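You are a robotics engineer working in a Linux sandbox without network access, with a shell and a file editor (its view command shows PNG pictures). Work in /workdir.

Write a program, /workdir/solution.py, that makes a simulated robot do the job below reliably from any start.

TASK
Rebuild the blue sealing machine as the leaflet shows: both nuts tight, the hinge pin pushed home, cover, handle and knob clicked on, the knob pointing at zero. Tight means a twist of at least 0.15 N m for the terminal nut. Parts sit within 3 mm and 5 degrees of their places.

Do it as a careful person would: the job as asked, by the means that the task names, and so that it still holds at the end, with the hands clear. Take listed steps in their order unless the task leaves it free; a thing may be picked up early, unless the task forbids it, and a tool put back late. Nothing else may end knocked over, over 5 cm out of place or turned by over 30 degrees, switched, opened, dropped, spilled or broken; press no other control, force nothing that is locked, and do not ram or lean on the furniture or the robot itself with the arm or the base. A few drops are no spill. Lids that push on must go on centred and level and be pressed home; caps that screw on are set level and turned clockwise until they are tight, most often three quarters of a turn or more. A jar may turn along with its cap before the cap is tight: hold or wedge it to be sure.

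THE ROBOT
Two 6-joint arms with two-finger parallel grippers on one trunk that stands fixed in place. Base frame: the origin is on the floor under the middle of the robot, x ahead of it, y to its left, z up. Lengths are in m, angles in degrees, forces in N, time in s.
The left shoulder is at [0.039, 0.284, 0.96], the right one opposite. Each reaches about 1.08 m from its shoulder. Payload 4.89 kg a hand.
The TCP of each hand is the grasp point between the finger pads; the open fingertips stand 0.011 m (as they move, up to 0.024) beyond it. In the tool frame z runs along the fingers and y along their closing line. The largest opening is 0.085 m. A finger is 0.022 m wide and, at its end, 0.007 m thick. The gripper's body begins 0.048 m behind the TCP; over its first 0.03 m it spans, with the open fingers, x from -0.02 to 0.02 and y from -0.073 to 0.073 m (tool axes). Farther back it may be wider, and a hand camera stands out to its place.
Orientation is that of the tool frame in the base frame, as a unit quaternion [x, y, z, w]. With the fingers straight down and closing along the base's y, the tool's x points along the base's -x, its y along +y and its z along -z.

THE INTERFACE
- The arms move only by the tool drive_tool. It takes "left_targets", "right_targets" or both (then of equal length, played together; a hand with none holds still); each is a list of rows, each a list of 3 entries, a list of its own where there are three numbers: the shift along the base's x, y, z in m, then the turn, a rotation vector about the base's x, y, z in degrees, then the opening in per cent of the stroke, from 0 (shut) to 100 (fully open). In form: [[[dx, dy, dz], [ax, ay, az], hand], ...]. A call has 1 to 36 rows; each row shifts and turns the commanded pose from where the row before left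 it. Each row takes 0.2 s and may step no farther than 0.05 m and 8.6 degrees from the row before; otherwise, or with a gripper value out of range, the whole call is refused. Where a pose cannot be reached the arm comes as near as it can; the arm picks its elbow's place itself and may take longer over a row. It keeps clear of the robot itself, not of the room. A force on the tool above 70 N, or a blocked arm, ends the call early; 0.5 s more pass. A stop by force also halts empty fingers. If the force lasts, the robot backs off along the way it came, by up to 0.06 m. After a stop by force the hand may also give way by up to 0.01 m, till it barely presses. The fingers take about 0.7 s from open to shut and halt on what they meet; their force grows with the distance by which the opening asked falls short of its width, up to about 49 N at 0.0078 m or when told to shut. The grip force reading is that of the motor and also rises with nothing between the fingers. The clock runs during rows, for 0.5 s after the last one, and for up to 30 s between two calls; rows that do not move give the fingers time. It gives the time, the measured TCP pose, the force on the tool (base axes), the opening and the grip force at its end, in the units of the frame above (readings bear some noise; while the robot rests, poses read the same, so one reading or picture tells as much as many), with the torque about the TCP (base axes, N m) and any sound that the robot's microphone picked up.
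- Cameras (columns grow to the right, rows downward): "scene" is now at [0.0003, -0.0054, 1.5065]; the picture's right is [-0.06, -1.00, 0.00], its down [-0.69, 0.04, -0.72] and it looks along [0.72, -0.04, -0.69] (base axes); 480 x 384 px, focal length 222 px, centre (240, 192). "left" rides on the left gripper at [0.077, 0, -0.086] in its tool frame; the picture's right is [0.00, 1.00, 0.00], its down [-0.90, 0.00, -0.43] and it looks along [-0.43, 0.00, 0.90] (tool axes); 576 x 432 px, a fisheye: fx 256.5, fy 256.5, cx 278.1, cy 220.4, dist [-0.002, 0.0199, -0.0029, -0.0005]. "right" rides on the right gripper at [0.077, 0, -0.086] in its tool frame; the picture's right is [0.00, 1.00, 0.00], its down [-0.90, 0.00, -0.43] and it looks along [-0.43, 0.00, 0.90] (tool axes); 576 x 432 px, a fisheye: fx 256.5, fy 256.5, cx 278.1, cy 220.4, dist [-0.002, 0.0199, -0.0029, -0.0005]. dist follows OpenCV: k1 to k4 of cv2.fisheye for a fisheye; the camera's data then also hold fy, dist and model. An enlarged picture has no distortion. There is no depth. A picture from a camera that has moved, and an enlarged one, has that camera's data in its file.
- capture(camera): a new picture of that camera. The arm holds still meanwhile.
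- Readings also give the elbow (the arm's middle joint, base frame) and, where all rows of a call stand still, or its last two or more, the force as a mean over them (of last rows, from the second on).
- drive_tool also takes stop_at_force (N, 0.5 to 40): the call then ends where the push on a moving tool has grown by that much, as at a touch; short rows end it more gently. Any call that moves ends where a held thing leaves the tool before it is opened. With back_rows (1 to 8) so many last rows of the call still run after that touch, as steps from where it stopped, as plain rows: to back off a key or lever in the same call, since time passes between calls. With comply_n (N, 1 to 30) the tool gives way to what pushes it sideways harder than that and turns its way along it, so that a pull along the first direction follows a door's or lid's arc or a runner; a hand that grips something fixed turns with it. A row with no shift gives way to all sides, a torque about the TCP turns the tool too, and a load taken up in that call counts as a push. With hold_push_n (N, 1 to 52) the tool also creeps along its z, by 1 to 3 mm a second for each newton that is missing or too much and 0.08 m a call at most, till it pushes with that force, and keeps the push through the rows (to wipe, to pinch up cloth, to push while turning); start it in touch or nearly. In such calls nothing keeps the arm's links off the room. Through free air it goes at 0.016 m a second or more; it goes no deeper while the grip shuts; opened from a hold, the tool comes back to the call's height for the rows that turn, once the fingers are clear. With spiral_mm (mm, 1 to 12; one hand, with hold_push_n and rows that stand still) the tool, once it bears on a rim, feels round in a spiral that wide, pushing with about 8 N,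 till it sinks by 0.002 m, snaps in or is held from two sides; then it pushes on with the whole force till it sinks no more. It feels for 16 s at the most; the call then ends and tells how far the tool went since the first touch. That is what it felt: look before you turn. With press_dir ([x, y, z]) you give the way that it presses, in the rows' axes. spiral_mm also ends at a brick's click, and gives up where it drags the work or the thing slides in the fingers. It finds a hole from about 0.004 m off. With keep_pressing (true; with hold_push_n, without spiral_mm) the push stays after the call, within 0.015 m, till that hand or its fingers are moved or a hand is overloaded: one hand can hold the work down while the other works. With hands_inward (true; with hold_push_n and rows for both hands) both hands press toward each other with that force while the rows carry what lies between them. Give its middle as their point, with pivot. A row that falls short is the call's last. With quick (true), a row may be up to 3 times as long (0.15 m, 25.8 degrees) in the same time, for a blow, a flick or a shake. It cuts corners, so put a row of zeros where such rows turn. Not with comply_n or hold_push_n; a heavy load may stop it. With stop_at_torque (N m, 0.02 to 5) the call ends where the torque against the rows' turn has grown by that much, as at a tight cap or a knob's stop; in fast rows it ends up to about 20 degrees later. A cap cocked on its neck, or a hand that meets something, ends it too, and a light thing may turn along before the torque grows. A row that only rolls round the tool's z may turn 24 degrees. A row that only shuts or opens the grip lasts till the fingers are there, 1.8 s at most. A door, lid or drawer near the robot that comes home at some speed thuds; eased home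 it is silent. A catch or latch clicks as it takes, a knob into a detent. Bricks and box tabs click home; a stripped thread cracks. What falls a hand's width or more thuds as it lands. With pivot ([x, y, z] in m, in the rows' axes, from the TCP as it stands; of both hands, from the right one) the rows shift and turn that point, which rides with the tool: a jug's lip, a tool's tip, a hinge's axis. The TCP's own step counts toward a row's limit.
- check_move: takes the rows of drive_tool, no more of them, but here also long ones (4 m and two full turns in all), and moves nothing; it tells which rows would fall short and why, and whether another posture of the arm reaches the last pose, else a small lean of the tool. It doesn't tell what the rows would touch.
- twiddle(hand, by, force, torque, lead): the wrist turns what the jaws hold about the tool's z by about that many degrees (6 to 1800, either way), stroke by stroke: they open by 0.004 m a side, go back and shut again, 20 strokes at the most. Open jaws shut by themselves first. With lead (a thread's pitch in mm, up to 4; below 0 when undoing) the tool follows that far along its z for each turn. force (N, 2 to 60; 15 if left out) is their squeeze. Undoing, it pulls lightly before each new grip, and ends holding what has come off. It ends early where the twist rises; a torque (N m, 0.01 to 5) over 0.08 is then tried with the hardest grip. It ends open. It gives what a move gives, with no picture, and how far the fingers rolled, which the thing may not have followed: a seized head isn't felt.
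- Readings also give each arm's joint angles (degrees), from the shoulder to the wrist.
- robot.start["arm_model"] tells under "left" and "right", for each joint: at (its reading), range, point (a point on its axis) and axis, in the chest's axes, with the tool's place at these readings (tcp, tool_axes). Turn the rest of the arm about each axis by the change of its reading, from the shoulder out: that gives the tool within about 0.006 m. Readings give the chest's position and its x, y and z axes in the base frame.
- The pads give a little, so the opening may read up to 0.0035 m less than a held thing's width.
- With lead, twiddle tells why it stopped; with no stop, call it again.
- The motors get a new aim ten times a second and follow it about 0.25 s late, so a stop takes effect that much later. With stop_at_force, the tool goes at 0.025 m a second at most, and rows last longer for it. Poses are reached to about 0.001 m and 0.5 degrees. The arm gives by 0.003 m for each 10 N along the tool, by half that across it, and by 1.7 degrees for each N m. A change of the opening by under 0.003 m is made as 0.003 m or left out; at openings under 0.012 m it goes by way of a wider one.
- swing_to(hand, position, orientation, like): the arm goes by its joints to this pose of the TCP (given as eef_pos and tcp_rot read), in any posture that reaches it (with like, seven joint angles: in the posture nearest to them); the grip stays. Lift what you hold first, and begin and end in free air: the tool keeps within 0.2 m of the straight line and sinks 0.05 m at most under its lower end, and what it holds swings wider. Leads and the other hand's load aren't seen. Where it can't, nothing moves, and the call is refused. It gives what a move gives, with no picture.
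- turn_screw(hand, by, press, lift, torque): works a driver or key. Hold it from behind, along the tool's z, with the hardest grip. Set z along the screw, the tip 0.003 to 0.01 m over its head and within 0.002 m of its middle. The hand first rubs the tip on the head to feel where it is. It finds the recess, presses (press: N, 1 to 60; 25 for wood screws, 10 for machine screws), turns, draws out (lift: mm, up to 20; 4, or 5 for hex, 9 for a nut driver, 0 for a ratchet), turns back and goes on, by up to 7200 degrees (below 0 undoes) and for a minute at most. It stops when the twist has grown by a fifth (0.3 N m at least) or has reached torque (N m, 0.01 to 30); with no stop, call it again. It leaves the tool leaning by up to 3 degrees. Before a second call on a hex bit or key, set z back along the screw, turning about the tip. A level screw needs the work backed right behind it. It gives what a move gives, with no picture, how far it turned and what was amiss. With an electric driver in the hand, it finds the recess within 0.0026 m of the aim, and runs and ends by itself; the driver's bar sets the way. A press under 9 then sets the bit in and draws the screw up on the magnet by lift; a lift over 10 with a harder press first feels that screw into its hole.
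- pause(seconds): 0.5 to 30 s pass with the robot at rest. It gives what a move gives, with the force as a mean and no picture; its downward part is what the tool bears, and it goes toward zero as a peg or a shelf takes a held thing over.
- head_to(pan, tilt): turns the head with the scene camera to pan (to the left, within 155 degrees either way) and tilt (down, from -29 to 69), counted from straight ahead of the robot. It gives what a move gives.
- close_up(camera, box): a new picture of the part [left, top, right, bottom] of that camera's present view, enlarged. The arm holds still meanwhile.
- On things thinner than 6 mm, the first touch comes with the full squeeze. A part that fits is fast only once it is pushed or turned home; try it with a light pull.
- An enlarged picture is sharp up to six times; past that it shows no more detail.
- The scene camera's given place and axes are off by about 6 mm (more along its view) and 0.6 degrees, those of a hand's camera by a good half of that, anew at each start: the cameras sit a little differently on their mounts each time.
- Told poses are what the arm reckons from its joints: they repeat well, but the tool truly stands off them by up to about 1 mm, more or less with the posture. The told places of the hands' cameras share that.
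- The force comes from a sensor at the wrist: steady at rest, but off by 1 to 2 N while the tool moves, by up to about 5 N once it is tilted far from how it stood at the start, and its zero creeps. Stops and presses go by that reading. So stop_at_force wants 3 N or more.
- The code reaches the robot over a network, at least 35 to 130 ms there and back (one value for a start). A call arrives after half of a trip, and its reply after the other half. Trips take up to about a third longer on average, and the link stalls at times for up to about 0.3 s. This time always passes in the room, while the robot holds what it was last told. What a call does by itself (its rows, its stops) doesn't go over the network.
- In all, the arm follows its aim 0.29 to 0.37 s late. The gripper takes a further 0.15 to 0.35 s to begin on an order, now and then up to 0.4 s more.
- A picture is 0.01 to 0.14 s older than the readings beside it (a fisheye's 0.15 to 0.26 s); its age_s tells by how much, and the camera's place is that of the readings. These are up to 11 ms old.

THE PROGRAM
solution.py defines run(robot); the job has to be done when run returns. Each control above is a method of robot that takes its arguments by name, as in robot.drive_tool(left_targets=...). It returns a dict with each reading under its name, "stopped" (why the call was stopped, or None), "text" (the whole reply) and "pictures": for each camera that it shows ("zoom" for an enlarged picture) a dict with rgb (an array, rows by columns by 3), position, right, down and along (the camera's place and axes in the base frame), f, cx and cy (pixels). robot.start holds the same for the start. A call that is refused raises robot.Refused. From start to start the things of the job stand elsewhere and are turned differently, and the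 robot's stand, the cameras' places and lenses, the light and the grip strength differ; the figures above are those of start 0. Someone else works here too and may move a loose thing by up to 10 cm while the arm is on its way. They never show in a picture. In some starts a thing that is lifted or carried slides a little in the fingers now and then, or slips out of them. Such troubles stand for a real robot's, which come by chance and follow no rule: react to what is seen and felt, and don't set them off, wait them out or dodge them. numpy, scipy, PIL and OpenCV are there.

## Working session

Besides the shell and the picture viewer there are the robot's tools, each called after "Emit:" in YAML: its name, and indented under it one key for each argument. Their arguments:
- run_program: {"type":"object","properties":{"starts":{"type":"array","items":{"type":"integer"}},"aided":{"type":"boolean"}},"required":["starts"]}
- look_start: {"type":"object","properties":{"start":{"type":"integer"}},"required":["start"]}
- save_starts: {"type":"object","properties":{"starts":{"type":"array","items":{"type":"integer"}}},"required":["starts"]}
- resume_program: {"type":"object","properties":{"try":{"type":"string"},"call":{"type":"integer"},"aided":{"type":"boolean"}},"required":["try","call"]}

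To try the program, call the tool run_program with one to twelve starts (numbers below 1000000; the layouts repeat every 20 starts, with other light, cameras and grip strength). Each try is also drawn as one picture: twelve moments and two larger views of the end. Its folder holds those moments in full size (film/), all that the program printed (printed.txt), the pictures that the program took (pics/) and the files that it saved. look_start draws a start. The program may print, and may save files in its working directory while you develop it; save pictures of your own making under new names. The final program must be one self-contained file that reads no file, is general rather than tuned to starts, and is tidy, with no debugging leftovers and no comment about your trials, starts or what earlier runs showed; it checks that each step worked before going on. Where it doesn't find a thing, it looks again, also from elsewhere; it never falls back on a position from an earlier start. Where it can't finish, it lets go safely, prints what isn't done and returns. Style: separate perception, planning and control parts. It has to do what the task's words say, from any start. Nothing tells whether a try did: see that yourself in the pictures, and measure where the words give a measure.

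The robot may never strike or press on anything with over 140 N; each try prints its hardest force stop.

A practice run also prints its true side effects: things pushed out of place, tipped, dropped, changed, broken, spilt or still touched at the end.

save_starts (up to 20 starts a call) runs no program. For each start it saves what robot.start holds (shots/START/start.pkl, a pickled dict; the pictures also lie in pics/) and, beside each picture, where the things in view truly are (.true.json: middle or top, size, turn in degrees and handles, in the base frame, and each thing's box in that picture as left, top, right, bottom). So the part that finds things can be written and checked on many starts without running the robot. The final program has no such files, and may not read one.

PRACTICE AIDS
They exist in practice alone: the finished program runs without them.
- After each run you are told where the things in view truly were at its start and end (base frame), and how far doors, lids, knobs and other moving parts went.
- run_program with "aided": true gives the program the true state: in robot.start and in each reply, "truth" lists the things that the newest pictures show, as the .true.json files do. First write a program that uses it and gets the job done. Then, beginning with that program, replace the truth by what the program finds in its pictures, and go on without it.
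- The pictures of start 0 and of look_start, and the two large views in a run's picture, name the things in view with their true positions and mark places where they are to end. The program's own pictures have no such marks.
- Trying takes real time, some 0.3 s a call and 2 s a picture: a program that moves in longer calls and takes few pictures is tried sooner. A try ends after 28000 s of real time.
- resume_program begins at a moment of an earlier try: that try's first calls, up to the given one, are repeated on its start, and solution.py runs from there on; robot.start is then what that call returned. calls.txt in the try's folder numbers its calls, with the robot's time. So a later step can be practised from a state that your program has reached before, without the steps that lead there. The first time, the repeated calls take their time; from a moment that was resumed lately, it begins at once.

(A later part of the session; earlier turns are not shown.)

```bash
cd /workdir && cat src/f_eyes.py
```

```text
# ======================================================================
# Perception: the cameras
# ======================================================================

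class Eyes:
    """Takes pictures, and knows how the cameras truly sit on their mounts."""

    def __init__(self, rig):
        self.rig = rig
        self.lenses = {name: View(picture) for name, picture in rig.reading["pictures"].items()}
        self.corrections = {name: pose() for name in self.lenses}
        self.mounts = {hand: inverse(rig.tool(hand)) @ self.lenses[hand].told for hand in HANDS}

    def pixels(self, name, points):
        """Where points lie in a camera's present view."""
        lens = self.lenses[name]
        told = self.rig.tool(name) @ self.mounts[name] if name in HANDS else lens.told
        return project(told @ self.corrections[name], lens.focal, lens.centre, lens.lens, points)

    def view(self, name, picture):
        blinds = placed(gripper_blinds(self.rig.gap(name)), self.rig.tool(name)) if name in HANDS else []
        return View(picture, self.corrections[name], blinds)

    def wide(self, name):
        """A whole picture of a camera."""
        picture = self.rig.call("capture", camera=name)["pictures"][name]
        self.lenses[name] = View(picture)
        return self.view(name, picture)

    def enlarged(self, name, low, high):
        """An enlarged picture of the view between two pixels, as far as the view goes."""
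        size = self.lenses[name].size
        low, high = np.clip(low, 0, size), np.clip(high, 0, size)
        half = np.maximum((high - low) / 2, size[1] / 12)
        middle = np.clip((low + high) / 2, half, size - half)
        corners = [int(round(value)) for value in np.r_[middle - half, middle + half]]
        return self.view(name, self.rig.call("close_up", camera=name, box=corners)["pictures"]["zoom"])

    def close(self, name, points):
        """An enlarged picture that takes in the points."""
        pixels = self.pixels(name, points)
        return self.enlarged(name, pixels.min(0), pixels.max(0))

    def tiles(self, centre, radius):
        """Enlarged pictures from the head that cover the table round a point."""
        pixels = self.pixels("scene", [centre + apply(turn(Z, yaw), radius * X) for yaw in ALL_ROUND])
        low, high = (np.clip(corner, 0, self.lenses["scene"].size) for corner in (pixels.min(0), pixels.max(0)))
        step = (high - low) / (3, 2)
        return [self.enlarged("scene", low + step * (tile - 0.04), low + step * (tile + 1.04))
                for tile in grid(range(3), range(2))]

    def finger_sight(self, hand):
        """A picture of a hand's own pads, and their gap."""
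        gap = self.rig.gap(hand)
        return self.close(hand, apply(self.rig.tool(hand), corners_of(finger_pads(gap), 12 * MM))), gap

    def calibrate(self, hand, shots):
        """Find from pictures of the pads where the hand's camera sits. Tells whether that worked."""
        tool = self.rig.tool(hand)

        def sights(at):
            return [(view.behind(placed(finger_links(gap), at)), finger_pads(gap)) for view, gap in shots]

        rough = locate(sights(tool), tool, spread(5, 0.6), (11, 11, 11), grain=1.2, keep=5)
        fit = fit_shape(sights(rough.at), rough.at, spread(5, 0.6), (0.8, 0.4, 0.3), tool)
        if fit.support > 0.72:
            self.correct(hand, shots[-1][0], fit.at, tool)
        return fit.support > 0.72

    def correct(self, name, view, seen, known):
        """Move a camera on its mount, so that a thing which it saw at one pose lies at the known one."""
        self.corrections[name] = inverse(view.told) @ known @ inverse(seen) @ view.camera


# ======================================================================
# Perception: close measurements with a hand's camera
# ======================================================================

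TRUSTED, SURE, CLEARLY = 0.5, 0.65, 0.08


def sights_of(views, solids, others=()):
    return [(view.behind(view.blinds + list(others)), solids) for view in views]


class Gauge:
    """Measures things that are roughly known already, and keeps the world up to date."""

    def __init__(self, eyes, world):
        self.eyes, self.world = eyes, world

    def views(self, hand, points=()):
        """The whole picture of a hand that has come to rest, and an enlarged one round each point."""
        self.eyes.rig.rest()
        return [self.eyes.wide(hand)] + [self.close(hand, point, 25 * MM) for point in points]

    def close(self, hand, point, radius):
        return self.eyes.close(hand, point + grid(*[(-radius, radius)] * 3))

    def loose(self, views, part):
        """Measure a loose part. Tells whether it lay about where it was thought to."""
        world, at = self.world, self.world.loose[part.name]
        attitude, on_rest = part.attitude(at), world.on_rest(part)
        lie = part.lie(attitude)
        solids, lowered = placed(part.solids, lie), lie @ spot(0, 0, -part.raised)
        rest = placed(part.rest, lowered) if on_rest else []
        others = world.standing() + world.lying(part.name, part.name if on_rest else None)
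        sights, belief = sights_of(views, solids + rest, others), spread((8, 8, 2), (0.2, 0.2, 6))
        ranges = (10, 10, 0), (0, 0, 4 * (not part.round))
        fit = max((locate(sights, at @ alias @ inverse(lie), belief, *ranges, grain=1.5) for alias in part.aliases),
                  key=lambda fit: fit.evidence)
        if on_rest and fit.support > TRUSTED:
            world.rests[part.name] = fit.at @ lowered
            fit = locate(sights_of(views, solids + placed(rest, pose(), 0.0), others), fit.at,
                         spread((2, 2, 0.5), (0.2, 0.2, 1)), (0, 0, 0), grain=1.5)
        if fit.support < TRUSTED:
            return False
        world.loose[part.name] = self.oriented(views, part, fit.at @ lie)
        return True

    def tumbled(self, views, part, place, eye):
        """The merit and the pose of a part that lies anyhow, from pictures taken at two sides.

        It was seen at a place on the ground from an eye, but may as well lie askew on something, nearer to that eye.
        """
        others = self.world.standing() + self.world.lying()
        nearer = (eye - place[:3, 3]) / (eye[2] - place[2, 3])
        swerve, pitch = (np.degrees(min(length * MM / part.size, 0.45)) for length in (13, 24))
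        best, most, grain = (0.0, place), 0.0, 2 if part.round else 3.5
        rises = (0, 6, 16, 26) if part.round or place[2, 3] < self.world.table + 20 * MM else (0, 6, 16, 26, -12, -22)
        for rise, attitude in itertools.product(rises, part.attitudes):
            lie, period = part.lie(attitude), part.period(attitude)
            sights = sights_of(views, placed(part.solids, lie), others)
            belief = spread((12, 12, 6), (10, pitch, swerve)) if rise else spread((12, 12, 1), (0.2, 0.2, swerve))
            ranges = (12, 9, 6 * (rise != 0)), (0, pitch * (rise != 0 and not part.round), swerve * (period > 1))
            at = max((locate(sights, moved(place, rise * MM * nearer) @ turn(Z, yaw), belief, *ranges, grain)
                      for yaw in range(0, period, 45 if part.round else 180)), key=lambda fit: fit.evidence).at
            singles = [locate([sight], at, spread((3, 3, 0.5), (0.2, 0.2, swerve)), (3, 3, 0),
                              (0, 0, 20 * (part.round and period > 1)), grain=1.5) for sight in sights]
            painted = np.mean([likeness(*sight, at) for sight in sights])
            evidence = painted * sum(fit.evidence - CLEARLY * fit.count * (rise != 0) for fit in singles)
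            if evidence > most:
                best, most = (painted + np.mean([fit.support for fit in singles]), at @ lie), evidence
        return best[0], self.oriented(views, part, best[1])

    def oriented(self, views, part, at):
        """A part's pose; that of the upright knob turned to its mark, if a view shows all of its top."""
        top = apply(at, grid((-8, 8), (-8, 8), [17]) * MM)
        for view in views if part.solids is KNOB and part.attitude(at) is UPRIGHT else ():
            free = cast(view.blinds + self.world.standing(), view.eye, unit(top - view.eye))[0]
            if (free > np.linalg.norm(top - view.eye, axis=1)).all():
                return self.by_mark(view, at)
        return at

    @staticmethod
    def by_mark(view, knob):
        """The knob's pose, turned to where its mark is seen."""
        turns = [turn(Z, yaw) for yaw in range(0, 360, 2)]
        marks = np.array([apply(knob @ by, grid([0], (-4, -6, -8, -9.5), [16.3]) * MM) for by in turns])
        shade = sample(view.tones(0.8), view.project(marks))[..., 0].mean(1)
        return knob @ turns[sum(np.roll(shade, k) for k in range(-4, 5)).argmin()]

    @classmethod
    def by_slope(cls, view, knob):
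        """The same from an enlarged picture, and finer, by the slope of the mark's middle line."""
        knob = cls.by_mark(view, knob)
        along, across = np.linspace(-9.7, -2, 30), np.linspace(-3, 3, 61)
        points = grid(across, along, [16.3]).reshape(len(across), len(along), 3) * MM
        shade = sample(view.tones(0.8), view.project(apply(knob, points)))[..., 0]
        dark, light = np.percentile(shade, (15, 70))
        ink = np.clip(3 * (light - shade) / max(light - dark, 1) - 1, 1e-6, 1)
        return knob @ turn(Z, -np.degrees(np.polyfit(along, across @ ink / ink.sum(0), 1)[0]))

    def held(self, views, part, hold, guess):
        """The pose of a part between the pads, where it may have slid or swung; None if it is not seen."""
        sights, best = sights_of(views, placed(part.solids, inverse(hold.anchor))), None
        for slide, swing in ((1, 1), (4, 3), (12, 12)):
            belief = spread((0.4 + 0.6 * slide, 0.3, 0.4 + 0.5 * slide), (0.2, swing, 2 if part.round else 0.4))
            fit = locate(sights, guess @ hold.anchor, belief, (slide, 0, slide), (0, swing, 0))
            if best is None or fit.support > best.support + CLEARLY:
                best = fit
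            if slide > 1 and best.support > SURE:
                break
        return best.at @ inverse(hold.anchor) if best.support > TRUSTED else None

    def machine(self, views, others=(), but=None):
        """Measure the body as this hand sees it. Tells whether it stood about where it was thought to."""
        sights = sights_of(views, self.world.assembly(but), others)
        for reach, twist, grain in ((4, 0, 1.0), (15, 3, 2.0)):
            belief = spread((reach, reach, 2.5), (0.15, 0.15, 0.3 + twist))
            fit = locate(sights, level(self.world.body), belief, (reach, reach, 2), (0, 0, twist), grain)
            if fit.support > TRUSTED:
                self.world.body = fit.at
                return True
        return False

    def fitted(self, views, part, expected, others=(), play=(2, 2, 5), twist=(0, 3, 1.5)):
        """The pose of a part in the machine, within some play (mm, degrees) of what is expected; or None."""
        sights = sights_of(views, part.solids, self.world.machine(but=part.name) + list(others))
        flat, free = (locate(sights, expected, spread(np.maximum(shifts, 0.5), np.maximum(turns, 0.2)), shifts, turns)
                      for shifts, turns in ((np.multiply(play, X + Y), np.multiply(twist, Z)), (play, twist)))
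        fit = flat if flat.support > max(free.support - 2 * CLEARLY, TRUSTED) else free
        return fit.at if fit.support > TRUSTED else None
```

```bash
cd /workdir && sed -n 1,420p src/i_task.py
```

```text
# ======================================================================
# The job: finding things
# ======================================================================

TABLE_HEIGHTS = (0.73, 0.80, 0.66)
LIKELY, CERTAIN = 1.0, 1.27


class Scout:
    """Finds the machine, the leaflet and the loose parts."""

    def __init__(self, arms, gauge):
        self.arms, self.gauge = arms, gauge
        self.rig, self.planner, self.eyes, self.world = arms.rig, arms.planner, gauge.eyes, gauge.world

    def survey(self):
        self.arms.park(*HANDS)
        for hand in HANDS:
            self.calibrate(hand)
        self.find_machine()
        self.review()

    def review(self, but=None):
        """Find from the head where the loose parts lie, and what else does."""
        chart = self.chart(*self.from_head())
        for part in sorted(PARTS.values(), key=lambda part: -part.size):
            if part is not but and part.name not in self.world.fitted:
                self.world.find(part, chart)
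        self.world.clutter = chart.clutter(self.world.lying())

    def calibrate(self, hand):
        for gaps, yaw in (((FULL_GAP, 55 * MM), 0), ((70 * MM, 40 * MM), 60), ((FULL_GAP, 62 * MM), -60)):
            self.arms.move(hand, PARKED[hand] @ turn(Z, yaw))
            shots = []
            for gap in gaps:
                self.rig.set_gap(hand, gap)
                self.rig.rest()
                shots.append(self.eyes.finger_sight(hand))
            if self.eyes.calibrate(hand, shots):
                return
        raise Setback(f"the {hand} camera does not make out its fingers")

    def find_machine(self):
        """Find the body with the head, then look at it with a hand, and set the head's camera right by that."""
        world, (pan, tilt) = self.world, self.rig.reading["head pan, tilt"]
        for height, aside in itertools.product(TABLE_HEIGHTS, (0, 25, -25)):
            if aside or self.rig.reading["head pan, tilt"] != [pan, tilt]:
                self.rig.call("head_to", pan=pan + aside, tilt=tilt)
            wide = self.eyes.wide("scene")
            ahead = wide.eye + wide.camera[:3, 2] * (height - wide.eye[2]) / wide.camera[2, 2]
            guess = Chart([wide], ahead, 0.5, 7 * MM).seek(BODY, 360, least=0.6)
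            if guess is None:
                continue
            close = self.eyes.close("scene", apply(guess, grid((-0.19, 0.19), (-0.2, 0.2), [0.03])))
            fit = fit_body([close], guess)
            if fit.support > 0.65:
                break
        else:
            raise Setback("the machine's body is not in sight")
        world.body = level(fit.at)
        world.leaflet = find_leaflet([wide, close], world.body)
        seen = world.body
        self.inspect_body()
        self.eyes.correct("scene", close, seen, level(world.body))
        world.leaflet = level(world.body) @ inverse(seen) @ world.leaflet
        world.trodden += list(apply(world.body, corners_of(BODY[:1])))

    def look_over(self, point, heights):
        """Bring a hand's camera over a point. Tells which hand that is, or None if neither gets there."""
        hand, *poses = self.planner.overlook(point, heights)
        for tool in poses:
            self.arms.travel(hand, tool, FULL_GAP)
        return hand

    def inspect_body(self):
        world = self.world
        for heights in ((0.15, 0.18), (0.21, 0.25)):
            hand = self.look_over(apply(world.body, DECK * MM * Z), heights)
            fit = hand and fit_body(self.gauge.views(hand), level(world.body), world.assembly(), yaws=(0,))
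            if fit and fit.support > 0.6:
                world.body = fit.at
                return
        raise Setback("the hands' cameras do not make out the machine's body")

    def refind_machine(self):
        """Find the body anew, as it may have been moved."""
        world = self.world
        self.arms.park(*HANDS)
        close = self.eyes.close("scene", apply(world.body, grid((-0.27, 0.27), (-0.2, 0.2), [0.03])))
        solids = world.assembly()
        guess = Chart([close], world.body[:3, 3], 0.3, 5 * MM).seek(solids, 360, least=0.6)
        if guess is not None:
            world.body = level(fit_body([close], guess, solids).at)
        self.inspect_body()

    def chart(self, views, centre, radius):
        return Chart([view.behind(view.blinds + self.world.standing()) for view in views],
                     np.r_[centre[:2], self.world.table], radius)

    def from_head(self):
        """Pictures from the head of the table round the machine, with the middle and the radius of what they cover."""
        self.arms.park(*HANDS)
        centre = self.world.body[:3, 3]
        return self.eyes.tiles(centre, 0.55), centre, 0.6

    def seek_moved(self, part, views, near):
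        """Find a part that was pushed aside, in the pictures at hand or from the head. Tells whether that worked."""
        if not (views and self.world.find(part, self.chart(views, near, 0.17))):
            self.review()
        return part.name in self.world.loose

    def seek_fallen(self, part, near):
        """Find a part that may lie anyhow and anywhere, by looking closely at every hint of it."""
        world, tried, best = self.world, [], (0.0, None)
        for count, (views, centre, radius) in enumerate(self.outlooks(part, near)):
            for place in world.guesses(part, views, centre, radius):
                if best[0] < CERTAIN and not any(np.less(apart(place, old), (8 * MM, 5)).all() for old in tried):
                    tried.append(place)
                    best = max(best, self.examine(part, place, views[0].eye), key=lambda find: find[0])
            if best[0] > (LIKELY if count else CERTAIN):
                world.loose[part.name] = best[1]
                return
        raise Setback("it is nowhere in sight")

    def outlooks(self, part, near):
        """Yield pictures to search: from a hand near where a part was lost, from the head, and from all round."""
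        world = self.world
        if part.rest:
            world.find_rest(part, self.chart(*self.from_head()))
        ring = [apply(world.body @ turn(Z, yaw), 0.25 * X) for yaw in range(0, 360, 40)]
        for point in [near] + sorted(ring + [world.body[:3, 3]], key=lambda point: np.linalg.norm(point - near)):
            hand = self.look_over(np.r_[point[:2], world.table], (0.16, 0.2, 0.25))
            if hand:
                yield self.gauge.views(hand), point, 0.13 + part.size
            if point is near:
                yield self.from_head()

    def examine(self, part, place, eye):
        """Look at a place closely from two sides. Tells the merit and the pose of the part's fit there."""
        point = place[:3, 3] + CHART_HEIGHT * Z
        hand, *poses = self.planner.overlook(point, (0.10, 0.14, 0.19), (-0.055, 0.055))
        views = []
        for tool in poses:
            self.arms.travel(hand, tool, FULL_GAP)
            self.rig.rest()
            views.append(self.gauge.close(hand, point, 45 * MM + 0.6 * part.size))
        return self.gauge.tumbled(views, part, place, eye) if hand else (0.0, None)


# ======================================================================
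# The job: putting the parts in
# ======================================================================

ROUNDS = 16
TROUBLES = Setback, ValueError
SNUG, TIGHT = 0.06, 0.19
PRESSES = (0, 0, 42), (0, -3, 48), (0, 3, 48), (4, 0, 55), (-4, 0, 55)
OFFSETS = [(0, 0), (0, 0)] + [(radius, angle) for radius in (0.7, 1.4) for angle in (0, 180, 90, 270)]


class Fitter:
    """Puts one part into the machine, and makes it fast."""

    PLAY = (2, 2, 5)

    def __init__(self, scout, part):
        self.scout, self.part = scout, part
        self.arms, self.gauge, self.rig = scout.arms, scout.gauge, scout.rig
        self.planner, self.world = scout.planner, scout.world
        self.plan = self.hold = self.held = self.origin = None
        self.shunned, self.hemmed, self.astray = [], False, False
        self.fallen, self.last_place = False, self.world.body[:3, 3]

    def install(self):
        self.rig.forget_snaps()
        for _ in range(ROUNDS):
            try:
                self.recover()
                if self.astray:
                    self.astray = False
                    self.scout.refind_machine()
                if self.part.name not in self.world.fitted:
                    self.move_on()
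                if self.part.name in self.world.fitted:
                    return self.secure()
            except TROUBLES as trouble:
                print(f"{self.part.name}: {trouble}")
                self.shunned += [self.hold] if self.hold else []
        self.recover()
        raise Setback(f"the {self.part.name} could not be fitted")

    def move_on(self, aside=False):
        """Take the part, and bring it to its seat, to a stage on the way there, or only aside."""
        if self.part.name not in self.world.loose:
            self.seek()
        if self.hemmed:
            self.make_room()
        self.hemmed = True
        self.approach(aside)
        self.take()
        if self.plan.relay:
            self.hand_over(*self.plan.relay)
        if self.plan.stage is None:
            self.insert()
        else:
            self.put_down(self.plan.stage @ self.plan.alike)

    def make_room(self):
        """See where the other parts lie by now, and lay aside those that crowd this one."""
        self.scout.review(but=self.part)
        for part in self.planner.crowd(self.part):
            mover = Fitter(self.scout, part)
            try:
                mover.move_on(aside=True)
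            except TROUBLES as trouble:
                print(f"{part.name}: it cannot be laid aside, because {trouble}")
                mover.recover()

    def recover(self):
        """Come clear with empty hands, and lay down a part that is still held."""
        if self.carries():
            try:
                self.put_down(self.berth())
            except TROUBLES as trouble:
                print(f"{self.part.name}: it cannot be laid back, because {trouble}")
        if self.carries():
            self.arms.lower(self.hold.hand)
        if self.hold:
            hold, self.hold = self.hold, None
            if self.held is not None:
                self.lose(self.rig.tool(hold.hand) @ self.held, fallen=True)
            self.held = None
            self.rig.set_gap(hold.hand, max(hold.open_gap, hold.release_gap))
            self.arms.lift(hold.hand)

    def carries(self):
        return self.held is not None and self.rig.holds(self.hold)

    def berth(self):
        """Where to lay the held part when it cannot go on."""
        return self.origin

    def lose(self, at, fallen):
        """Note that the part's place is no longer known, and where it last was."""
        self.world.loose.pop(self.part.name, None)
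        self.world.fitted.pop(self.part.name, None)
        self.last_place, self.fallen = at[:3, 3], self.fallen or fallen

    # ---- taking

    def source(self):
        return self.world.loose[self.part.name] @ self.plan.first

    def seek(self, views=()):
        part, world = self.part, self.world
        if self.fallen or not self.scout.seek_moved(part, views, self.last_place):
            self.fallen = True
            self.scout.seek_fallen(part, self.last_place)
        if any(self.sits(inverse(world.seat(part)) @ world.loose[part.name] @ alike) for alike in part.alike):
            world.note_fitted(part)
            raise Setback("it turns out to lie in its place")

    def approach(self, aside):
        """Bring a hand over the loose part, until what it sees agrees with where it is about to grip."""
        part, world, misses = self.part, self.world, 0
        for _ in range(6):
            self.plan = self.planner.transfer(part, self.shunned, aside)
            if self.plan is None:
                world.felt = []
                self.lose(world.loose[part.name], fallen=True)
                raise Setback("no hand can take it where it lies")
            hold = self.plan.hold
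            self.arms.travel(hold.hand, moved(self.source() @ hold.pick, LIFT * Z), hold.open_gap)
            if part.wrongness(self.source()):
                self.hold = hold
                return
            for looks in range(4):
                before, views = world.loose[part.name], self.gauge.views(hold.hand)
                if not self.gauge.loose(views, part):
                    misses += 1
                    self.lose(before, fallen=misses > 2)
                    self.seek(views)
                    break
                distance, angle = apart(before, world.loose[part.name])
                if distance > 10 * MM or angle > 10:
                    break
                if looks and distance < 1.5 * MM and angle < 4:
                    self.hold = hold
                    return
                self.rig.line(hold.hand, moved(self.source() @ hold.pick, 0.65 * LIFT * Z))
        self.shunned.append(hold)
        self.lose(world.loose[part.name], fallen=True)
        raise Setback("it is not made out from close by")

    def take(self):
        hold, self.origin = self.hold, self.source()
        self.lose(self.origin, fallen=False)
        self.come_down(self.origin @ hold.pick)
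        self.grip()
        self.held, self.hemmed, self.world.felt = inverse(hold.tool), False, []
        self.arms.take_up(hold.hand, placed(self.part.solids, self.held), self.part.name)

    def come_down(self, tool):
        """Lower the fingers round the part. What they meet on the way counts as an obstacle from then on."""
        hand = self.hold.hand
        height = self.part.extent @ np.abs(self.part.attitude(self.origin)[2, :3])
        flat = self.plan.stage is not None and height < 5 * MM
        try:
            (self.arms.skim if flat else self.arms.reach_down)(hand, tool)
        except Setback:
            self.world.felt += placed(fingertip_spots(self.rig.gap(hand)), self.rig.tool(hand))
            raise

    def grip(self):
        if self.plan.rough:
            self.rig.set_gap(self.hold.hand, 0)
            self.hold.width = max(self.rig.gap(self.hold.hand), 6 * MM)
        self.arms.shut_on(self.hold)

    def hand_over(self, meeting, taker):
        giver = self.hold
        self.carry(meeting)
        self.measure_held(self.gauge.views(giver.hand))
        self.arms.join(taker, self.held_pose() @ taker.tool)
        self.hold, self.held, self.origin = taker, inverse(taker.tool), self.plan.stage
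        self.arms.back_off(giver)

    def carry(self, at):
        """Take the held part to a pose."""
        load = placed(self.part.solids, self.held)
        self.arms.travel(self.hold.hand, at @ inverse(self.held), load=load, but=self.part.name)
        if not self.rig.holds(self.hold):
            raise Setback("it has left the fingers")

    def put_down(self, at):
        hand = self.hold.hand
        self.carry(moved(at, LIFT * Z))
        self.measure_held(self.gauge.views(hand))
        self.arms.set_down(hand, at @ inverse(self.held))
        self.world.loose[self.part.name] = at
        if self.fallen and (self.part.round or abs(at[2, 0]) < 0.5):
            self.lose(at, fallen=True)
        self.release()
        self.hold = None

    def release(self):
        self.held = None
        self.arms.let_go(self.hold)

    # ---- inserting

    def measure_held(self, views):
        tool = self.rig.tool(self.hold.hand)
        at = self.gauge.held(views, self.part, self.hold, tool @ self.held)
        if at is not None:
            self.held = inverse(tool) @ at
        return at is not None

    def measure_machine(self, views, load=()):
        if not (views and self.gauge.machine(views, load)):
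            self.astray = True
            raise Setback("the machine is not made out under the hand")

    def held_pose(self):
        return self.rig.tool(self.hold.hand) @ self.held

    def goal(self, back, aside=(0, 0, 0)):
        """The tool's pose for the held part to be so far before its way's end."""
        return moved(self.planner.poised(self.part, back), aside) @ self.plan.alike @ inverse(self.held)

    def remaining(self):
        """How far the held part still has to go along its way."""
        end, probes = self.planner.poised(self.part, 0) @ self.plan.alike, np.array(self.part.probes) * MM
        return (apply(end, probes) - apply(self.held_pose(), probes)).mean(0) @ self.planner.way(self.part)

    def sight(self):
        """Measure the held part and what takes it in the same pictures."""
        part, world = self.part, self.world
        views = self.gauge.views(self.hold.hand, apply(self.held_pose(), np.array(part.probes) * MM))
        if not self.rig.holds(self.hold):
            raise Setback("it has left the fingers")
        if not self.measure_held(views):
            raise Setback("it is not made out between the fingers")
        load = placed(part.solids, self.held_pose())
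        self.measure_machine(views, load)
        if part.carrier:
            carrier = self.gauge.fitted(views, PARTS[part.carrier], world.body @ world.fitted[part.carrier], load,
                                        (1, 2, 1), (0.3, 0.3, 1))
            if carrier is not None:
                world.fitted[part.carrier] = inverse(world.body) @ carrier
        return views

    def insert(self):
        part, hand, depth = self.part, self.hold.hand, self.part.depth * MM
        self.carry(self.planner.poised(part, depth + HOVER) @ self.plan.alike)
        for radius, angle in OFFSETS:
            for _ in range(3):
                self.sight()
                distance, twist = apart(self.rig.tool(hand), self.goal(depth + HOVER))
                if distance < 4 * MM and twist < 4:
                    break
                if twist < 15:
                    self.rig.line(hand, self.goal(depth + HOVER))
                else:
                    self.carry(self.goal(depth + HOVER) @ self.held)
            way = self.planner.way(part)
            aside = turn(way, angle)[:3, :3] @ unit(np.cross(way, self.world.body[:3, 0] + 0.5 * Z * (1 - abs(way[2]))))
            self.rig.align(hand, self.goal(depth + 3 * MM, radius * MM * aside), way,
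                           apply(self.held, np.array(part.probes) * MM))
            self.rig.tare(hand)
            if self.push_in(way) or not self.draw_back(way):
                return self.leave()
        self.astray = True
        raise Setback("it does not go in")

    def draw_back(self, way):
        """Gently draw the part clear of its seat again. Tells whether it came, or is caught there."""
        hand = self.hold.hand
        self.rig.ease(hand)
        back = self.part.depth * MM + HOVER - self.remaining()
```

```bash
cd /workdir && sed -n 420,750p src/i_task.py
```

```text
        back = self.part.depth * MM + HOVER - self.remaining()
        return not self.rig.touch(hand, moved(self.rig.tool(hand), -back * way), 8)

    def push_in(self, way):
        """Feel the part into its seat. Tells whether it got there."""
        part, hand, rig = self.part, self.hold.hand, self.rig
        upright = rig.tool(hand)
        rig.press(hand, way, 5, self.remaining() + 3 * MM)
        if self.remaining() > (part.depth - 2) * MM and not rig.snapped:
            return False
        if part.clicks:
            rig.press(hand, way, 26, self.remaining() + 3 * MM)
            rig.rock(hand, upright, self.held_pose()[:3, 3], 0.7, 5 if part.round else 0.5)
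        elif self.remaining() > part.slack * MM:
            rig.press(hand, way, 9, self.remaining() + 3 * MM)
        return rig.snapped or self.remaining() < part.slack * MM

    def leave(self):
        self.world.note_fitted(self.part)
        self.release()

    # ---- making fast

    def secure(self):
        if self.part.clicks and not self.rig.snapped:
            self.press_home()
        self.inspect()

    def stand_over(self, hold):
        """Bring a hand over the fitted part, and measure the machine from there."""
        self.hold = hold
        if hold is None:
            raise Setback("no hand can get at it in the machine")
        self.arms.travel(hold.hand, moved(self.world.seat(self.part) @ hold.tool, LIFT * Z), hold.open_gap)
        return self.look_at_seat()

    def take_on_seat(self, hold):
        self.stand_over(hold)
        self.arms.reach_down(hold.hand, self.world.seat(self.part) @ hold.tool)
        self.rig.tare(hold.hand)
        self.rig.set_gap(hold.hand, 0)

    def look_at_seat(self):
        """Measure the machine with the hand that is at it, or else with one brought there. Tells the pictures."""
        seat = self.world.seat(self.part)
        hand = self.hold.hand if self.hold else self.scout.look_over(seat[:3, 3], (0.08, 0.12, 0.16))
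        views = hand and self.gauge.views(hand, apply(seat, np.array(self.part.probes) * MM))
        self.measure_machine(views)
        return views

    def inspect(self, views=None):
        """Check that the part sits in its place, and tell how it is off. If not, it counts as loose again."""
        part, world = self.part, self.world
        views = views or self.look_at_seat()
        at = self.gauge.fitted(views, part, world.seat(part), play=self.PLAY)
        error = pose() if at is None else inverse(world.seat(part)) @ at
        if self.rig.snapped or (at is not None and self.sits(error)):
            return error
        self.lose(world.seat(part), fallen=True)
        if at is not None:
            world.loose[part.name] = at
        raise Setback("it does not sit in its place")

    def sits(self, error):
        probes = np.array(self.part.probes) * MM
        off = apply(error, probes) - probes
        return np.linalg.norm(off[:, :2], axis=1).max() < 3 * MM and off[:, 2].max() < 3 * MM

    def press_home(self):
        """Press on the part's middle, and then harder beside that, until it clicks."""
        top = corners_of(self.part.solids)[:, 2].max() / MM
        for x, y, force in PRESSES:
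            self.press_on((x, y, top), force)
            if self.rig.snapped:
                return
        raise Setback("it does not click")

    def press_on(self, point, force):
        """Press with one corner of the shut fingertips, under which the part is free to right itself."""
        rig, hold = self.rig, self.planner.poke(self.part, point)
        error = self.inspect(self.stand_over(hold))
        tool = self.world.seat(self.part) @ shift(*error[:2, 3]) @ hold.tool
        rig.set_gap(hold.hand, 0)
        rig.line(hold.hand, moved(tool, 6 * MM * Z))
        rig.tare(hold.hand)
        rig.press(hold.hand, -Z, force, 15 * MM)
        rig.ease(hold.hand)
        self.arms.lift(hold.hand)
        rig.set_gap(hold.hand, hold.open_gap)

    def swing(self, first, last, stride=8):
        """The tool's poses as it turns clockwise about the seat's axis from one angle to another."""
        seat, count = self.world.seat(self.part), int(abs(last - first) / stride) + 1
        return [seat @ turn(Z, -angle) @ self.hold.tool for angle in np.linspace(first, last, count + 1)]


class KnobFitter(Fitter):
    def sight(self):
        views = super().sight()
        self.held = inverse(self.rig.tool(self.hold.hand)) @ self.gauge.by_slope(views[-1], self.held_pose())
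        return views

    def secure(self):
        for allowed in (1.5, 1.5, 2.0, 3.0):
            if not self.rig.snapped:
                self.press_home()
            views = self.look_at_seat()
            error = self.inspect(views)
            seat = self.world.seat(self.part)
            knob = self.gauge.by_slope(views[-1], seat @ error)
            off = wrap(heading(knob) - heading(seat))
            if abs(off) < allowed:
                return
            self.turn_by(off)
        raise Setback("it does not point at zero")

    def turn_by(self, angle):
        hold, sweep = self.planner.stroke(self.part) or (None, 0)
        self.stand_over(hold)
        first, angle = 0 if angle > 0 else sweep, np.clip(angle, -sweep, sweep)
        path = self.swing(first, first + angle, 4)
        self.rig.line(hold.hand, moved(path[0], LIFT * Z))
        self.arms.reach_down(hold.hand, path[0])
        self.rig.tare(hold.hand)
        self.arms.shut_on(hold)
        self.rig.follow(hold.hand, path)
        self.arms.let_go(hold)


class BarFitter(Fitter):
    def grip(self):
        """Its faces look alike, so the width between the fingers tells which of them it lies on."""
        super().grip()
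        if (self.rig.gap(self.hold.hand) < 13.4 * MM) != (self.hold.width < 13.4 * MM):
            middle = BAR[0].at
            rolls = [self.origin @ middle @ turn(X, 90 * side) @ inverse(middle) for side in SIDES]
            self.world.loose[self.part.name] = min(rolls, key=self.part.wrongness)
            raise Setback("it lies on another face than it seemed to")


class NutFitter(Fitter):
    def __init__(self, scout, part):
        super().__init__(scout, part)
        self.sweep, self.offsets = 0, np.zeros((2, 3))

    def secure(self):
        """Run the nut down with a light grip, which slips before it can do harm, then tighten it by the torque."""
        rig = self.rig
        hold, self.sweep = self.planner.stroke(self.part) or (None, 0)
        self.stand_over(hold)
        self.offsets = np.zeros((2, 3))
        rig.line(hold.hand, moved(self.arc(0, 0)[0], 20 * MM * Z))
        self.arms.reach_down(hold.hand, self.arc(0, 0)[0])
        for _ in range(int((FREE_TURNS + 4) * 360 / self.sweep)):
            if self.run_down() > SNUG and self.tighten() > TIGHT:
                self.arms.lift(hold.hand)
                return
        self.arms.lift(hold.hand)
        self.inspect()
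        raise Setback("it does not get tight")

    def sits(self, error):
        """Whether the nut is on its stud, where the thread holds it at once."""
        in_line = np.linalg.norm(error[:2, 3]) < 6 * MM and abs(error[2, 2]) > 0.98
        return in_line and apply(error, 6 * MM * Z)[2] < 14 * MM

    def arc(self, first, last, stride=8, lead=0.0):
        """A swing that allows for where the stud's axis is felt to be at both ends of the sweep."""
        path = self.swing(first, last, stride)
        return [moved(tool, (1 - share) * self.offsets[0] + share * (self.offsets[1] - lead * Z))
                for tool, share in zip(path, np.linspace(first, last, len(path)) / self.sweep)]

    def loads(self):
        hand = self.hold.hand
        return np.r_[self.rig.force(hand), self.rig.twist(hand, self.world.seat(self.part)[:3, 3])]

    def unhand(self):
        """Open the fingers. Tells the force and the twist that they bore."""
        before = self.loads()
        self.rig.set_gap(self.hold.hand, self.hold.width + SPARE_GAP / 2)
        return before - self.loads()

    def run_down(self):
        """One stroke and back. Tells the twist at its end."""
        rig, hand, idle = self.rig, self.hold.hand, self.loads()
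        rig.set_gap(hand, self.hold.width - 3.5 * MM)
        first = self.loads() - idle
        rig.play(hand, self.arc(0, self.sweep, lead=(PITCH * self.sweep / 360 + 0.3) * MM)[1:])
        last = self.unhand()
        self.offsets += 0.3 * GIVE * np.array([first[:3], last[:3]]) * (X + Y)
        self.swing_back()
        return last[3]

    def swing_back(self):
        hand = self.hold.hand
        reached = wrap(heading(self.arc(0, 0)[0]) - heading(self.rig.tool(hand)))
        self.rig.follow(hand, self.arc(reached, 0, 16)[1:], quick=True)

    def tighten(self):
        """Turn by small steps with the full grip, until the twist is well over what is needed. Tells that twist."""
        rig, hand, idle = self.rig, self.hold.hand, self.loads()
        self.arms.shut_on(self.hold)
        for angle in range(5, self.sweep + 1, 5):
            rig.follow(hand, self.arc(angle - 5, angle)[1:])
            if (self.loads() - idle)[3] > TIGHT + 0.05:
                break
        twist = self.unhand()[3]
        self.swing_back()
        return twist


class ArmFitter(Fitter):
    PLAY = (6, 1, 4)

    def push_in(self, way):
        """Slide the raised arm's end between the cheeks, then lay the arm down."""
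        part, hand, rig = self.part, self.hold.hand, self.rig
        rig.press(hand, way, 5, self.remaining())
        if self.remaining() > part.slack * MM:
            return False
        seated = self.world.seat(part) @ inverse(self.held)
        if not rig.touch(hand, moved(seated, 2 * MM * Z), 4):
            rig.line(hand, moved(seated, 1.5 * MM * Z))
            rig.press(hand, -Z, 2.5, 4 * MM)
        return True

    def sits(self, error):
        off = np.abs(apply(error, np.array(self.part.probes[0]) * MM) / MM - self.part.probes[0])
        return (off < (1.5, 3, 3.5)).all()


class PinFitter(Fitter):
    SPANNED = 20

    def berth(self):
        stages = self.planner.stages(self.part, UPRIGHT)
        return stages[self.planner.landings(self.part, self.hold, stages).argmin()]

    def push_in(self, way):
        """Push the pin in leg by leg, and look after each whether the body stood firm. Once well in, it stays."""
        hand, stalls = self.hold.hand, 0
        for _ in range(10):
            before = self.remaining()
            leg = 8 * MM if before > 10 * MM else before + 1.5 * MM
            self.rig.press(hand, way, 24, leg)
            self.gauge.machine(self.gauge.views(hand), placed(self.part.solids, self.held_pose()))
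            entered = self.remaining() < (self.part.depth - 10) * MM
            stalls += before - self.remaining() < leg / 2
            if self.remaining() < MM or stalls > (entered and self.remaining() > self.SPANNED * MM):
                break
        return entered

    def sits(self, error):
        """Whether the pin is in the hinge at all: lifting it from there would drag the machine along."""
        return (np.abs(error[:3, 3] / MM - (0, -20, 0)) < (10, 25, 12)).all() and error[1, 1] > 0.9

    def secure(self):
        """See whether the head lies against the cheek, and drive the pin on while it does not."""
        part, world = self.part, self.world
        for allowed in (0.7, 1.2, 1.5, 2.0):
            views = self.look_at_seat()
            at = self.gauge.fitted(views, part, world.seat(part) @ spot(0, -17, 0), play=(0, 19, 0), twist=(0, 0, 0))
            if at is None:
                self.lose(world.seat(part), fallen=True)
                raise Setback("it is not seen in the hinge")
            proud = -(inverse(world.seat(part)) @ at)[1, 3] / MM
            if proud < allowed:
                return
            self.drive_on(proud)
        raise Setback("it is not home")

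    def drive_on(self, proud):
        """Squeeze the head toward the far cheek or, while the fingers cannot span both, push it by so many mm."""
        part, width = self.part, 18.3 + 2 * CHEEK + proud
        pinch = Grip(width, 4, (0, 180), ((0, width / 2 - 32 - proud),), lean=20)
        pinch = self.planner.hold_on_seat(part, [pinch]) if proud < self.SPANNED else None
        hold = pinch or self.planner.hold_on_seat(part, [Grip(16, -7.5, (90, 270), ((0, -27 - proud),))])
        self.take_on_seat(hold)
        if not pinch:
            self.rig.press(hold.hand, self.planner.way(part), 24, min(proud + 1.5, 15) * MM)
        self.arms.let_go(hold)


class HandleFitter(Fitter):
    PLAY = (2, 5, 5)
    ACROSS = [Grip(35.9, 3, (0, 180)), Grip(25.7, -17, (0, 180), along_x(55, 75, 95, 115), cost=3.0)]

    def press_on(self, point, force):
        """Through the arm this bears on the cover's end, and may spring it. A press over its middle shuts it."""
        super().press_on(point, force)
        if not self.rig.snapped:
            super().press_on((MIDDLE - np.mean(PEGS), 0, 0), force)

    def secure(self):
        """Pressing may walk the arm aside in its hinge. Fingers that shut across it bring it back into line."""
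        part, world = self.part, self.world
        for allowed in (1.5, 2.0, 2.5, 3.0):
            if not self.rig.snapped:
                self.press_home()
            error = self.inspect()
            in_line = world.body @ PARTS[part.carrier].seat
            if abs((inverse(in_line) @ world.seat(part) @ error)[1, 3]) < allowed * MM:
                return
            for straightened in (PARTS[part.carrier], part):
                world.note_fitted(straightened)
            self.take_on_seat(self.planner.hold_on_seat(part, self.ACROSS))
            self.arms.let_go(self.hold)
        raise Setback("the arm under it is out of line")


FITTERS = {"knob": KnobFitter, "bar": BarFitter, "first nut": NutFitter, "second nut": NutFitter,
           "arm": ArmFitter, "pin": PinFitter, "handle": HandleFitter}


def run(robot):
    rig, world = Rig(robot), World()
    arms = Arms(rig, Planner(robot.start, world))
    scout, to_do = Scout(arms, Gauge(Eyes(rig), world)), list(PARTS)
    try:
        scout.survey()
        while to_do:
            FITTERS.get(to_do[0], Fitter)(scout, PARTS[to_do[0]]).install()
            to_do.pop(0)
    except TROUBLES as trouble:
        print(f"Gave up, because {trouble}. Not done: {', '.join(to_do)}.")
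    try:
        arms.park(*HANDS)
    except TROUBLES as trouble:
        print(f"The hands are not parked, because {trouble}.")
```

```bash
cd /workdir && cat src/c_models.py
```

```text
# ======================================================================
# Models of the machine, its parts, their rests and the gripper (in mm)
# The body's x runs toward the hinge, its y from the dial to the back.
# ======================================================================

DECK, LINE, MIDDLE = 49.15, 16.1, -27.0
STUDS = (-110.0, 56.0)
SHAFT = (-30.0, -30.9)
HINGE = (109.9, 92.5)
CHEEK = 19.6
PEGS = (-104.6, -68.6)
SIDES = (-1, 1)


def span(centre, near, far, side=1):
    return centre + side * near, centre + side * far


def spot(x, y, z):
    return shift(x * MM, y * MM, z * MM)


BODY = [
    box((-134.4, 134.4), (-54.5, 54.5), (3.5, DECK), "blue", 3.0, 0.3),
    *(box(span(MIDDLE, -63.5, 63.5), span(LINE, 8.46, 10.55, s), (DECK, DECK + 4), "steel") for s in SIDES),
    *(box(span(MIDDLE, 61.4, 63.5, s), span(LINE, -8.46, 8.46), (DECK, DECK + 4), "steel") for s in SIDES),
    *(post(x, LINE, (DECK, DECK + 12.1), 16.0, "white") for x in STUDS),
    *(post(x, LINE, (DECK, DECK + 29.3), 4.9, "brass", 1.2) for x in STUDS),
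    post(*SHAFT, (DECK - 2, DECK + 8.8), 5.8, "steel"),
    *(box((97.0, 128.8), span(LINE, 13.56, CHEEK, s), (DECK - 2, 103.0), "blue", 0.5) for s in SIDES),
    box((97.0, 127.8), span(LINE, -13.56, 13.56), (DECK - 2, 82.6), "blue", 0.5),
    box((124.0, 127.8), span(LINE, -13.56, 13.56), (80.0, 92.4), "blue", 0.5, 0.0),
    *(rod(HINGE[0], span(LINE, CHEEK - 0.05, CHEEK + 0.05, s), HINGE[1], 6.8, "hole") for s in SIDES),
]

KNOB = [
    post(0, 0, (0.3, 8.6), 24.0, "white", 0.8),
    post(0, 0, (6.0, 16.1), 23.3, "white", 1.2),
    box((-1.27, 1.27), (-10.9, -0.9), (16.1, 16.3), "black"),
    post(0, 0, (0.25, 0.3), 8.2, "steel"),
]

BAR = [box((-59.9, 59.9), (-7, 7), (0, 11.9), "cream", 0.5)]

STRIP = [
    box((-74, 74), (-2.5, 2.5), (0.3, 1.1), "steel"),
    *(box(span(0, 74, 92, s), (-7.9, 7.9), (0.2, 3.85), "brass", 0.3) for s in SIDES),
    *(post(83 * s, 0, (3.85, 3.9), 6.5, "hole") for s in SIDES),
]

NUT = [
    post(0, 0, (4.1, 12.3), 23.3, "black", 0.5),
    post(0, 0, (0.05, 4.1), 12.0, "black", 0.3),
    post(0, 0, (0, 0.05), 7.4, "hole", 0, 0.5),
    post(0, 0, (12.3, 12.35), 6.2, "hole", 0, 0.5),
]

COVER = [
    box((-57.9, 57.9), (-13.4, 13.4), (14.3, 15.9), "tan", 0.3),
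    *(box((-57.9, 57.9), span(0, 11.2, 13.4, s), (0, 14.3), "tan", 0.3) for s in SIDES),
]

ARM = [
    box((-121.5, 100.7), (-12.83, 12.83), (18.4, 35.9), "blue", 1.5),
    box((100.7, 120.0), (-12.95, 12.95), (18.4, 35.9), "blue", 0.3),
    box((99.6, 100.7), (-11, 11), (35.9, 35.95), "black"),
    box((-81.4, 35.4), (-10.9, 10.9), (6.5, 18.4), "steel", 0.3),
    box((-81.4, 35.4), (-10.8, 10.8), (0.2, 6.5), "red", 0.3),
    *(post(x, 0, (33, 41.0), 6.9, "steel", 0, 0.4) for x in PEGS),
    *(rod(110, span(0, 12.9, 13.0, s), 27.35, 6.7, "hole") for s in SIDES),
]

PIN = [
    rod(0, (-32.0, -13.7), 0, 16.0, "red", 1.5),
    rod(0, (-16.0, 27.5), 0, 6.0, "steel"),
    rod(0, (27.5, 32.0), 0, 2.5, "steel", 1.0, 0.0),
]

HANDLE = [
    box((-33.7, 33.7), (-17.6, 17.6), (5.8, 15.0), "black", 2.5),
    box((-33.9, 33.9), (-17.95, 17.95), (0.05, 5.8), "black", 0.5),
    *(post(18 * s, 0, (0, 0.05), 7.4, "hole") for s in SIDES),
]

STRIP_REST = [
    box((-75, 75), (-20, 20), (0, 4.2), "tan", 0.3),
    *(box(span(0, 45, 55, s), (-20, 20), (4.2, 15.6), "tan", 0.3) for s in SIDES),
]

PIN_REST = [
    box((-20, 20), (-37.5, 37.5), (0, 5.3), "tan", 0.3),
    *(box(span(0, 3, 12, s), span(y, -4, 4), (5.3, 26.6), "tan", 0.3) for s in SIDES for y in (-6, 22)),
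]

# The leaflet stands like a tent. Its frame lies under the middle of its front edge, with y to the back.
LEAFLET = [
    box((-210, 210), (0, 3), (0, 306), "white").placed(turn(X, -30)),
    box((-210, 210), (-3, 0), (0, 268), "white", 0, 0.0).placed(spot(0, 190, 0) @ turn(X, 8)),
]
WALL = [box((-2000, 2000), (205, 600), (-500, 2000), "white")]

FULL_GAP = 0.0853
WIDEST_GRIP = 70
FINGERS_DOWN = turn(Y, 180)


def fingertip(gap):
    """How far the fingertips stand beyond the TCP; their links swing on an arc."""
    return np.sqrt(0.0575 ** 2 - (0.037 - (FULL_GAP - gap) / 2) ** 2) - 0.0327


def finger_pads(gap):
    """The two pads with their round corners, in the tool's frame."""
    inner, tip, solids = gap / 2 / MM, fingertip(gap) / MM, []
    for s in SIDES:
        for near, far, paint in ((0, 1.5, "black"), (1.5, 6.6, "grey")):
            y = sorted(span(0, inner + near, inner + far, s))
            solids += [box((-11, 11), y, (tip - 37.2, tip - 5.3), paint),
                       box((-5.7, 5.7), y, (tip - 6.3, tip), paint),
                       *(rod(5.7 * t, y, tip - 5.3, 10.6, paint) for t in SIDES)]
    return solids


def fingertip_spots(gap):
    """Small blocks at the middles of the fingertips, in the tool's frame."""
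    inner, tip = gap / 2 / MM, fingertip(gap) / MM
    return [box((-2, 2), span(0, inner, inner + 6, s), (tip - 4, tip), "black") for s in SIDES]


def finger_links(gap):
    """Rough bounds of what carries the pads, in the tool's frame."""
    inner, tip = gap / 2 / MM, fingertip(gap) / MM
    solids = [box((-24, 28), (-75, 75), (-130, -66), "black"), box((-24, 28), (-36, 36), (-70, -57), "black")]
    for s in SIDES:
        solids += [box((-8.5, 8.5), span(0, inner + 6.6, inner + 15, s), (tip - 45, tip - 9), "black"),
                   box((-13, 13), span(0, inner + 2.2, inner + 34, s), (tip - 60, tip - 39), "black"),
                   box((-20, 20), span(0, min(inner, 4 + inner / 2) + 2, inner + 42, s), (-80, tip - 57), "black")]
    return solids


def gripper_blinds(gap):
    """What the gripper hides from a camera, with a little to spare."""
    inner, tip = gap / 2 / MM, fingertip(gap) / MM
    pads = [box((-11.6, 11.6), span(0, inner + 0.2, inner + 7.6, s), (tip - 38, tip + 0.3), "black") for s in SIDES]
    return pads + finger_links(gap)


def hand_spheres(gap):
    """Spheres (x, y, z, radius) round the hand and its camera, in the tool's frame."""
    inner, tip = gap / 2 / MM, fingertip(gap) / MM
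    spheres = [(0, 0, -66, 22), (0, 0, -110, 50), (0, 0, -150, 52), (0, 0, -195, 58),
               (82, 0, -92, 30), (52, 0, -110, 28), (-44, 0, -102, 28)]
    for s in SIDES:
        spheres += [(x, s * (inner + 3.3), tip - 3.3, 3.3) for x in (-6.7, 0, 6.7)]
        spheres += [(x, s * (inner + 3.3), tip - z, 3.3) for x in (-7.7, 0, 7.7) for z in (8, 14, 21, 28, 35)]
        spheres += [(x, s * (inner + 9), tip - z, 6) for x in (-3, 3) for z in (17, 27, 37)]
        spheres += [(0, s * (inner + 16), tip - 50, 14), (0, s * 27, -66, 22), (0, s * (41 + 0.28 * inner), -68, 22)]
    return np.array(spheres) * MM


UPRIGHT, INVERTED = pose(), turn(Y, 180)
ON_END, ON_SIDE = ([turn(axis, 90 * s) for s in SIDES] for axis in (Y, X))
SIDES_UP = (UPRIGHT, INVERTED, *ON_END, *ON_SIDE)


@dataclass
class Grip:
    """One way to take a part: its width there, the lowest height of the fingertips, and where the pads may lie (mm)."""
    width: float
    floor: float
    yaws: tuple = (0,)
    spots: tuple = ((0, 0),)
    lean: float = 40
    cost: float = 0.0


@dataclass
class Part:
    """A part and how it goes into the machine. Lengths are in mm.

    Its seat is given on the body, or on the part that carries it. alike lists the turns that
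    leave it the same, attitudes those in which it may come to lie, and probes are its mating
    features. It goes in along way for depth, to its seat changed by poise, and may stop short
    of that by slack.
    """
    name: str
    solids: list
    seat: np.ndarray
    alike: list
    grips: list
    probes: tuple
    depth: float
    slack: float = 2.8
    clicks: bool = False
    round: bool = False
    way: tuple = (0, 0, -1)
    poise: np.ndarray = field(default_factory=pose)
    rest: list = field(default_factory=list)
    raised: float = 0.0
    carrier: str = None
    attitudes: tuple = (UPRIGHT,)

    @property
    def extent(self):
        return np.ptp(corners_of(self.solids), axis=0)

    @property
    def size(self):
        return self.extent.max() / 2

    @property
    def aliases(self):
        """The changes of its pose that leave its long edges in line, and so are easily mistaken for none."""
        along, steps = np.eye(3)[self.extent.argmax()], int(self.size / (20 * MM))
        return [pose(20 * MM * step * along) @ end for step in range(-steps, steps + 1)
                for end in (EITHER_END if self.solids is ARM else ONE_WAY)]

    def lie(self, attitude):
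        """The part's pose over a place on the ground, as it rests there in an attitude."""
        corners = corners_of(placed(self.solids, attitude))
        return moved(attitude, -np.r_[corners.mean(0)[:2], corners[:, 2].min()])

    def period(self, attitude):
        """The turn on the ground after which the part looks about the same again."""
        if self.round:
            return 1 if abs(attitude[2, 2]) > 0.5 else 360
        return 180 if self.alike is EITHER_END and abs(attitude[2, 2]) > 0.5 else 360

    def attitude(self, at):
        """The attitude that has the same side up as a pose."""
        return max(SIDES_UP, key=lambda attitude: attitude[2, :3] @ at[2, :3])

    def wrongness(self, at):
        """How many quarter turns it takes to get the part upright from a pose."""
        return round(1 - self.attitude(at)[2, 2])

    def handholds(self, attitude, lean):
        """Yield grips on the part as it lies over a place on the ground, wherever the pads get a firm hold of it."""
        solids = placed(self.solids, self.lie(attitude))
        points = lattice(solids, 1.5 * MM)
        points = points[np.min([solid.distance(points) for solid in solids], axis=0) < 0.7 * MM] / MM
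        floor = max(0.2 * points[:, 2].max(), 1.5)
        for yaw in range(0, 180, 15):
            x, y, _ = apply(turn(Z, -yaw), points[points[:, 2] > floor + 1]).T
            for along in np.linspace(x.min() + 6.5, x.max() - 6.5, 3 + 2 * int(np.ptp(x) / 35)):
                pinched, spanned = (y[np.abs(x - along) < reach] for reach in (6, 12))
                if len(pinched) and 3 < np.ptp(spanned) < min(np.ptp(pinched) + 1, WIDEST_GRIP):
                    width, place = np.ptp(spanned), apply(turn(Z, yaw), (along, (spanned.min() + spanned.max()) / 2, 0))
                    yield Grip(width, floor, (yaw, yaw + 180), (place[:2],), lean, place @ place / 900 + width / 10)


def along_x(*places):
    return tuple((x, 0) for x in places)


ALL_ROUND = tuple(range(0, 360, 15))
ONE_WAY = [pose()]
EITHER_END = [pose(), turn(Z, 180)]
PITCH, FREE_TURNS = 0.8, 5.0
BY_A_LUG = Grip(15.8, 1.5, (0, 180), along_x(-83, 83), lean=30)

PARTS = {part.name: part for part in (
    Part("knob", KNOB, spot(*SHAFT, DECK), ONE_WAY, [Grip(24, 3, ALL_ROUND)], ((0, 0, 5),), 9,
         clicks=True, round=True, attitudes=(UPRIGHT, INVERTED, ON_END[0])),
    Part("bar", BAR, spot(MIDDLE, LINE, DECK), EITHER_END, [Grip(14, 5, spots=along_x(0, -20, 20))],
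         ((55, 0, 0), (-55, 0, 0)), 4, 2.0, attitudes=(UPRIGHT, ON_SIDE[0])),
    Part("strip", STRIP, spot(MIDDLE, LINE, DECK + 12), EITHER_END,
         [Grip(5, -2.5, spots=along_x(0, -14, 14, -27, 27), lean=30)], ((83, 0, 0), (-83, 0, 0)), 14.8, 3.3,
         poise=spot(0, 0, 2.7), rest=STRIP_REST, raised=15.9, attitudes=(UPRIGHT, ON_SIDE[0])),
    *(Part(name, NUT, spot(x, LINE, DECK + 16), [turn(Z, a) for a in ALL_ROUND], [Grip(23.3, 2.5)], ((0, 0, 3),),
           9.5, 3.0, round=True, poise=spot(0, 0, PITCH * FREE_TURNS), attitudes=(UPRIGHT, INVERTED, ON_END[0]))
      for name, x in zip(("first nut", "second nut"), STUDS)),
    Part("cover", COVER, spot(MIDDLE, LINE, DECK + 0.1), EITHER_END, [Grip(26.8, 4, spots=along_x(0, -15, 15))],
         ((55, 0, 0), (-55, 0, 0)), 13.5, clicks=True, attitudes=(UPRIGHT, INVERTED, ON_SIDE[0])),
    Part("arm", ARM, spot(HINGE[0] - 110, LINE, HINGE[1] - 27.35), ONE_WAY,
         [Grip(25.7, 19, (180,), along_x(15, 0, 30, -15)), Grip(25.7, 19, (0,), along_x(15, 0, 30, -15), cost=1.5)],
         ((112, 0, 27),), 23.5, 8.0, way=(1, 0, 0), poise=spot(110, 0, 31) @ turn(Y, 5) @ spot(-110, 0, -27),
         attitudes=(UPRIGHT, INVERTED, *ON_SIDE)),
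    Part("pin", PIN, spot(HINGE[0], LINE - CHEEK + 13.7, HINGE[1]), [turn(Y, a) for a in (0, -10, 10, -20, 20)],
         [Grip(16, -7.5, (90,), ((0, -26.5), (0, -30))), Grip(16, -7.5, (270,), ((0, -26.5), (0, -30)), cost=1.0)],
         ((0, 30, 0), (0, -20, 0)), 45.7, way=(0, 1, 0), rest=PIN_REST, raised=25.2,
         attitudes=(turn(Z, 90) @ turn(X, -8),)),
    Part("handle", HANDLE, spot(np.mean(PEGS), 0, 35.9), EITHER_END,
         [Grip(35.9, 3, spots=along_x(0, -10, 10)), Grip(67.8, 3, (90,), cost=2.0)], ((18, 0, 0), (-18, 0, 0)),
         5.3, clicks=True, carrier="arm", attitudes=(UPRIGHT, INVERTED, ON_SIDE[0])),
)}
```

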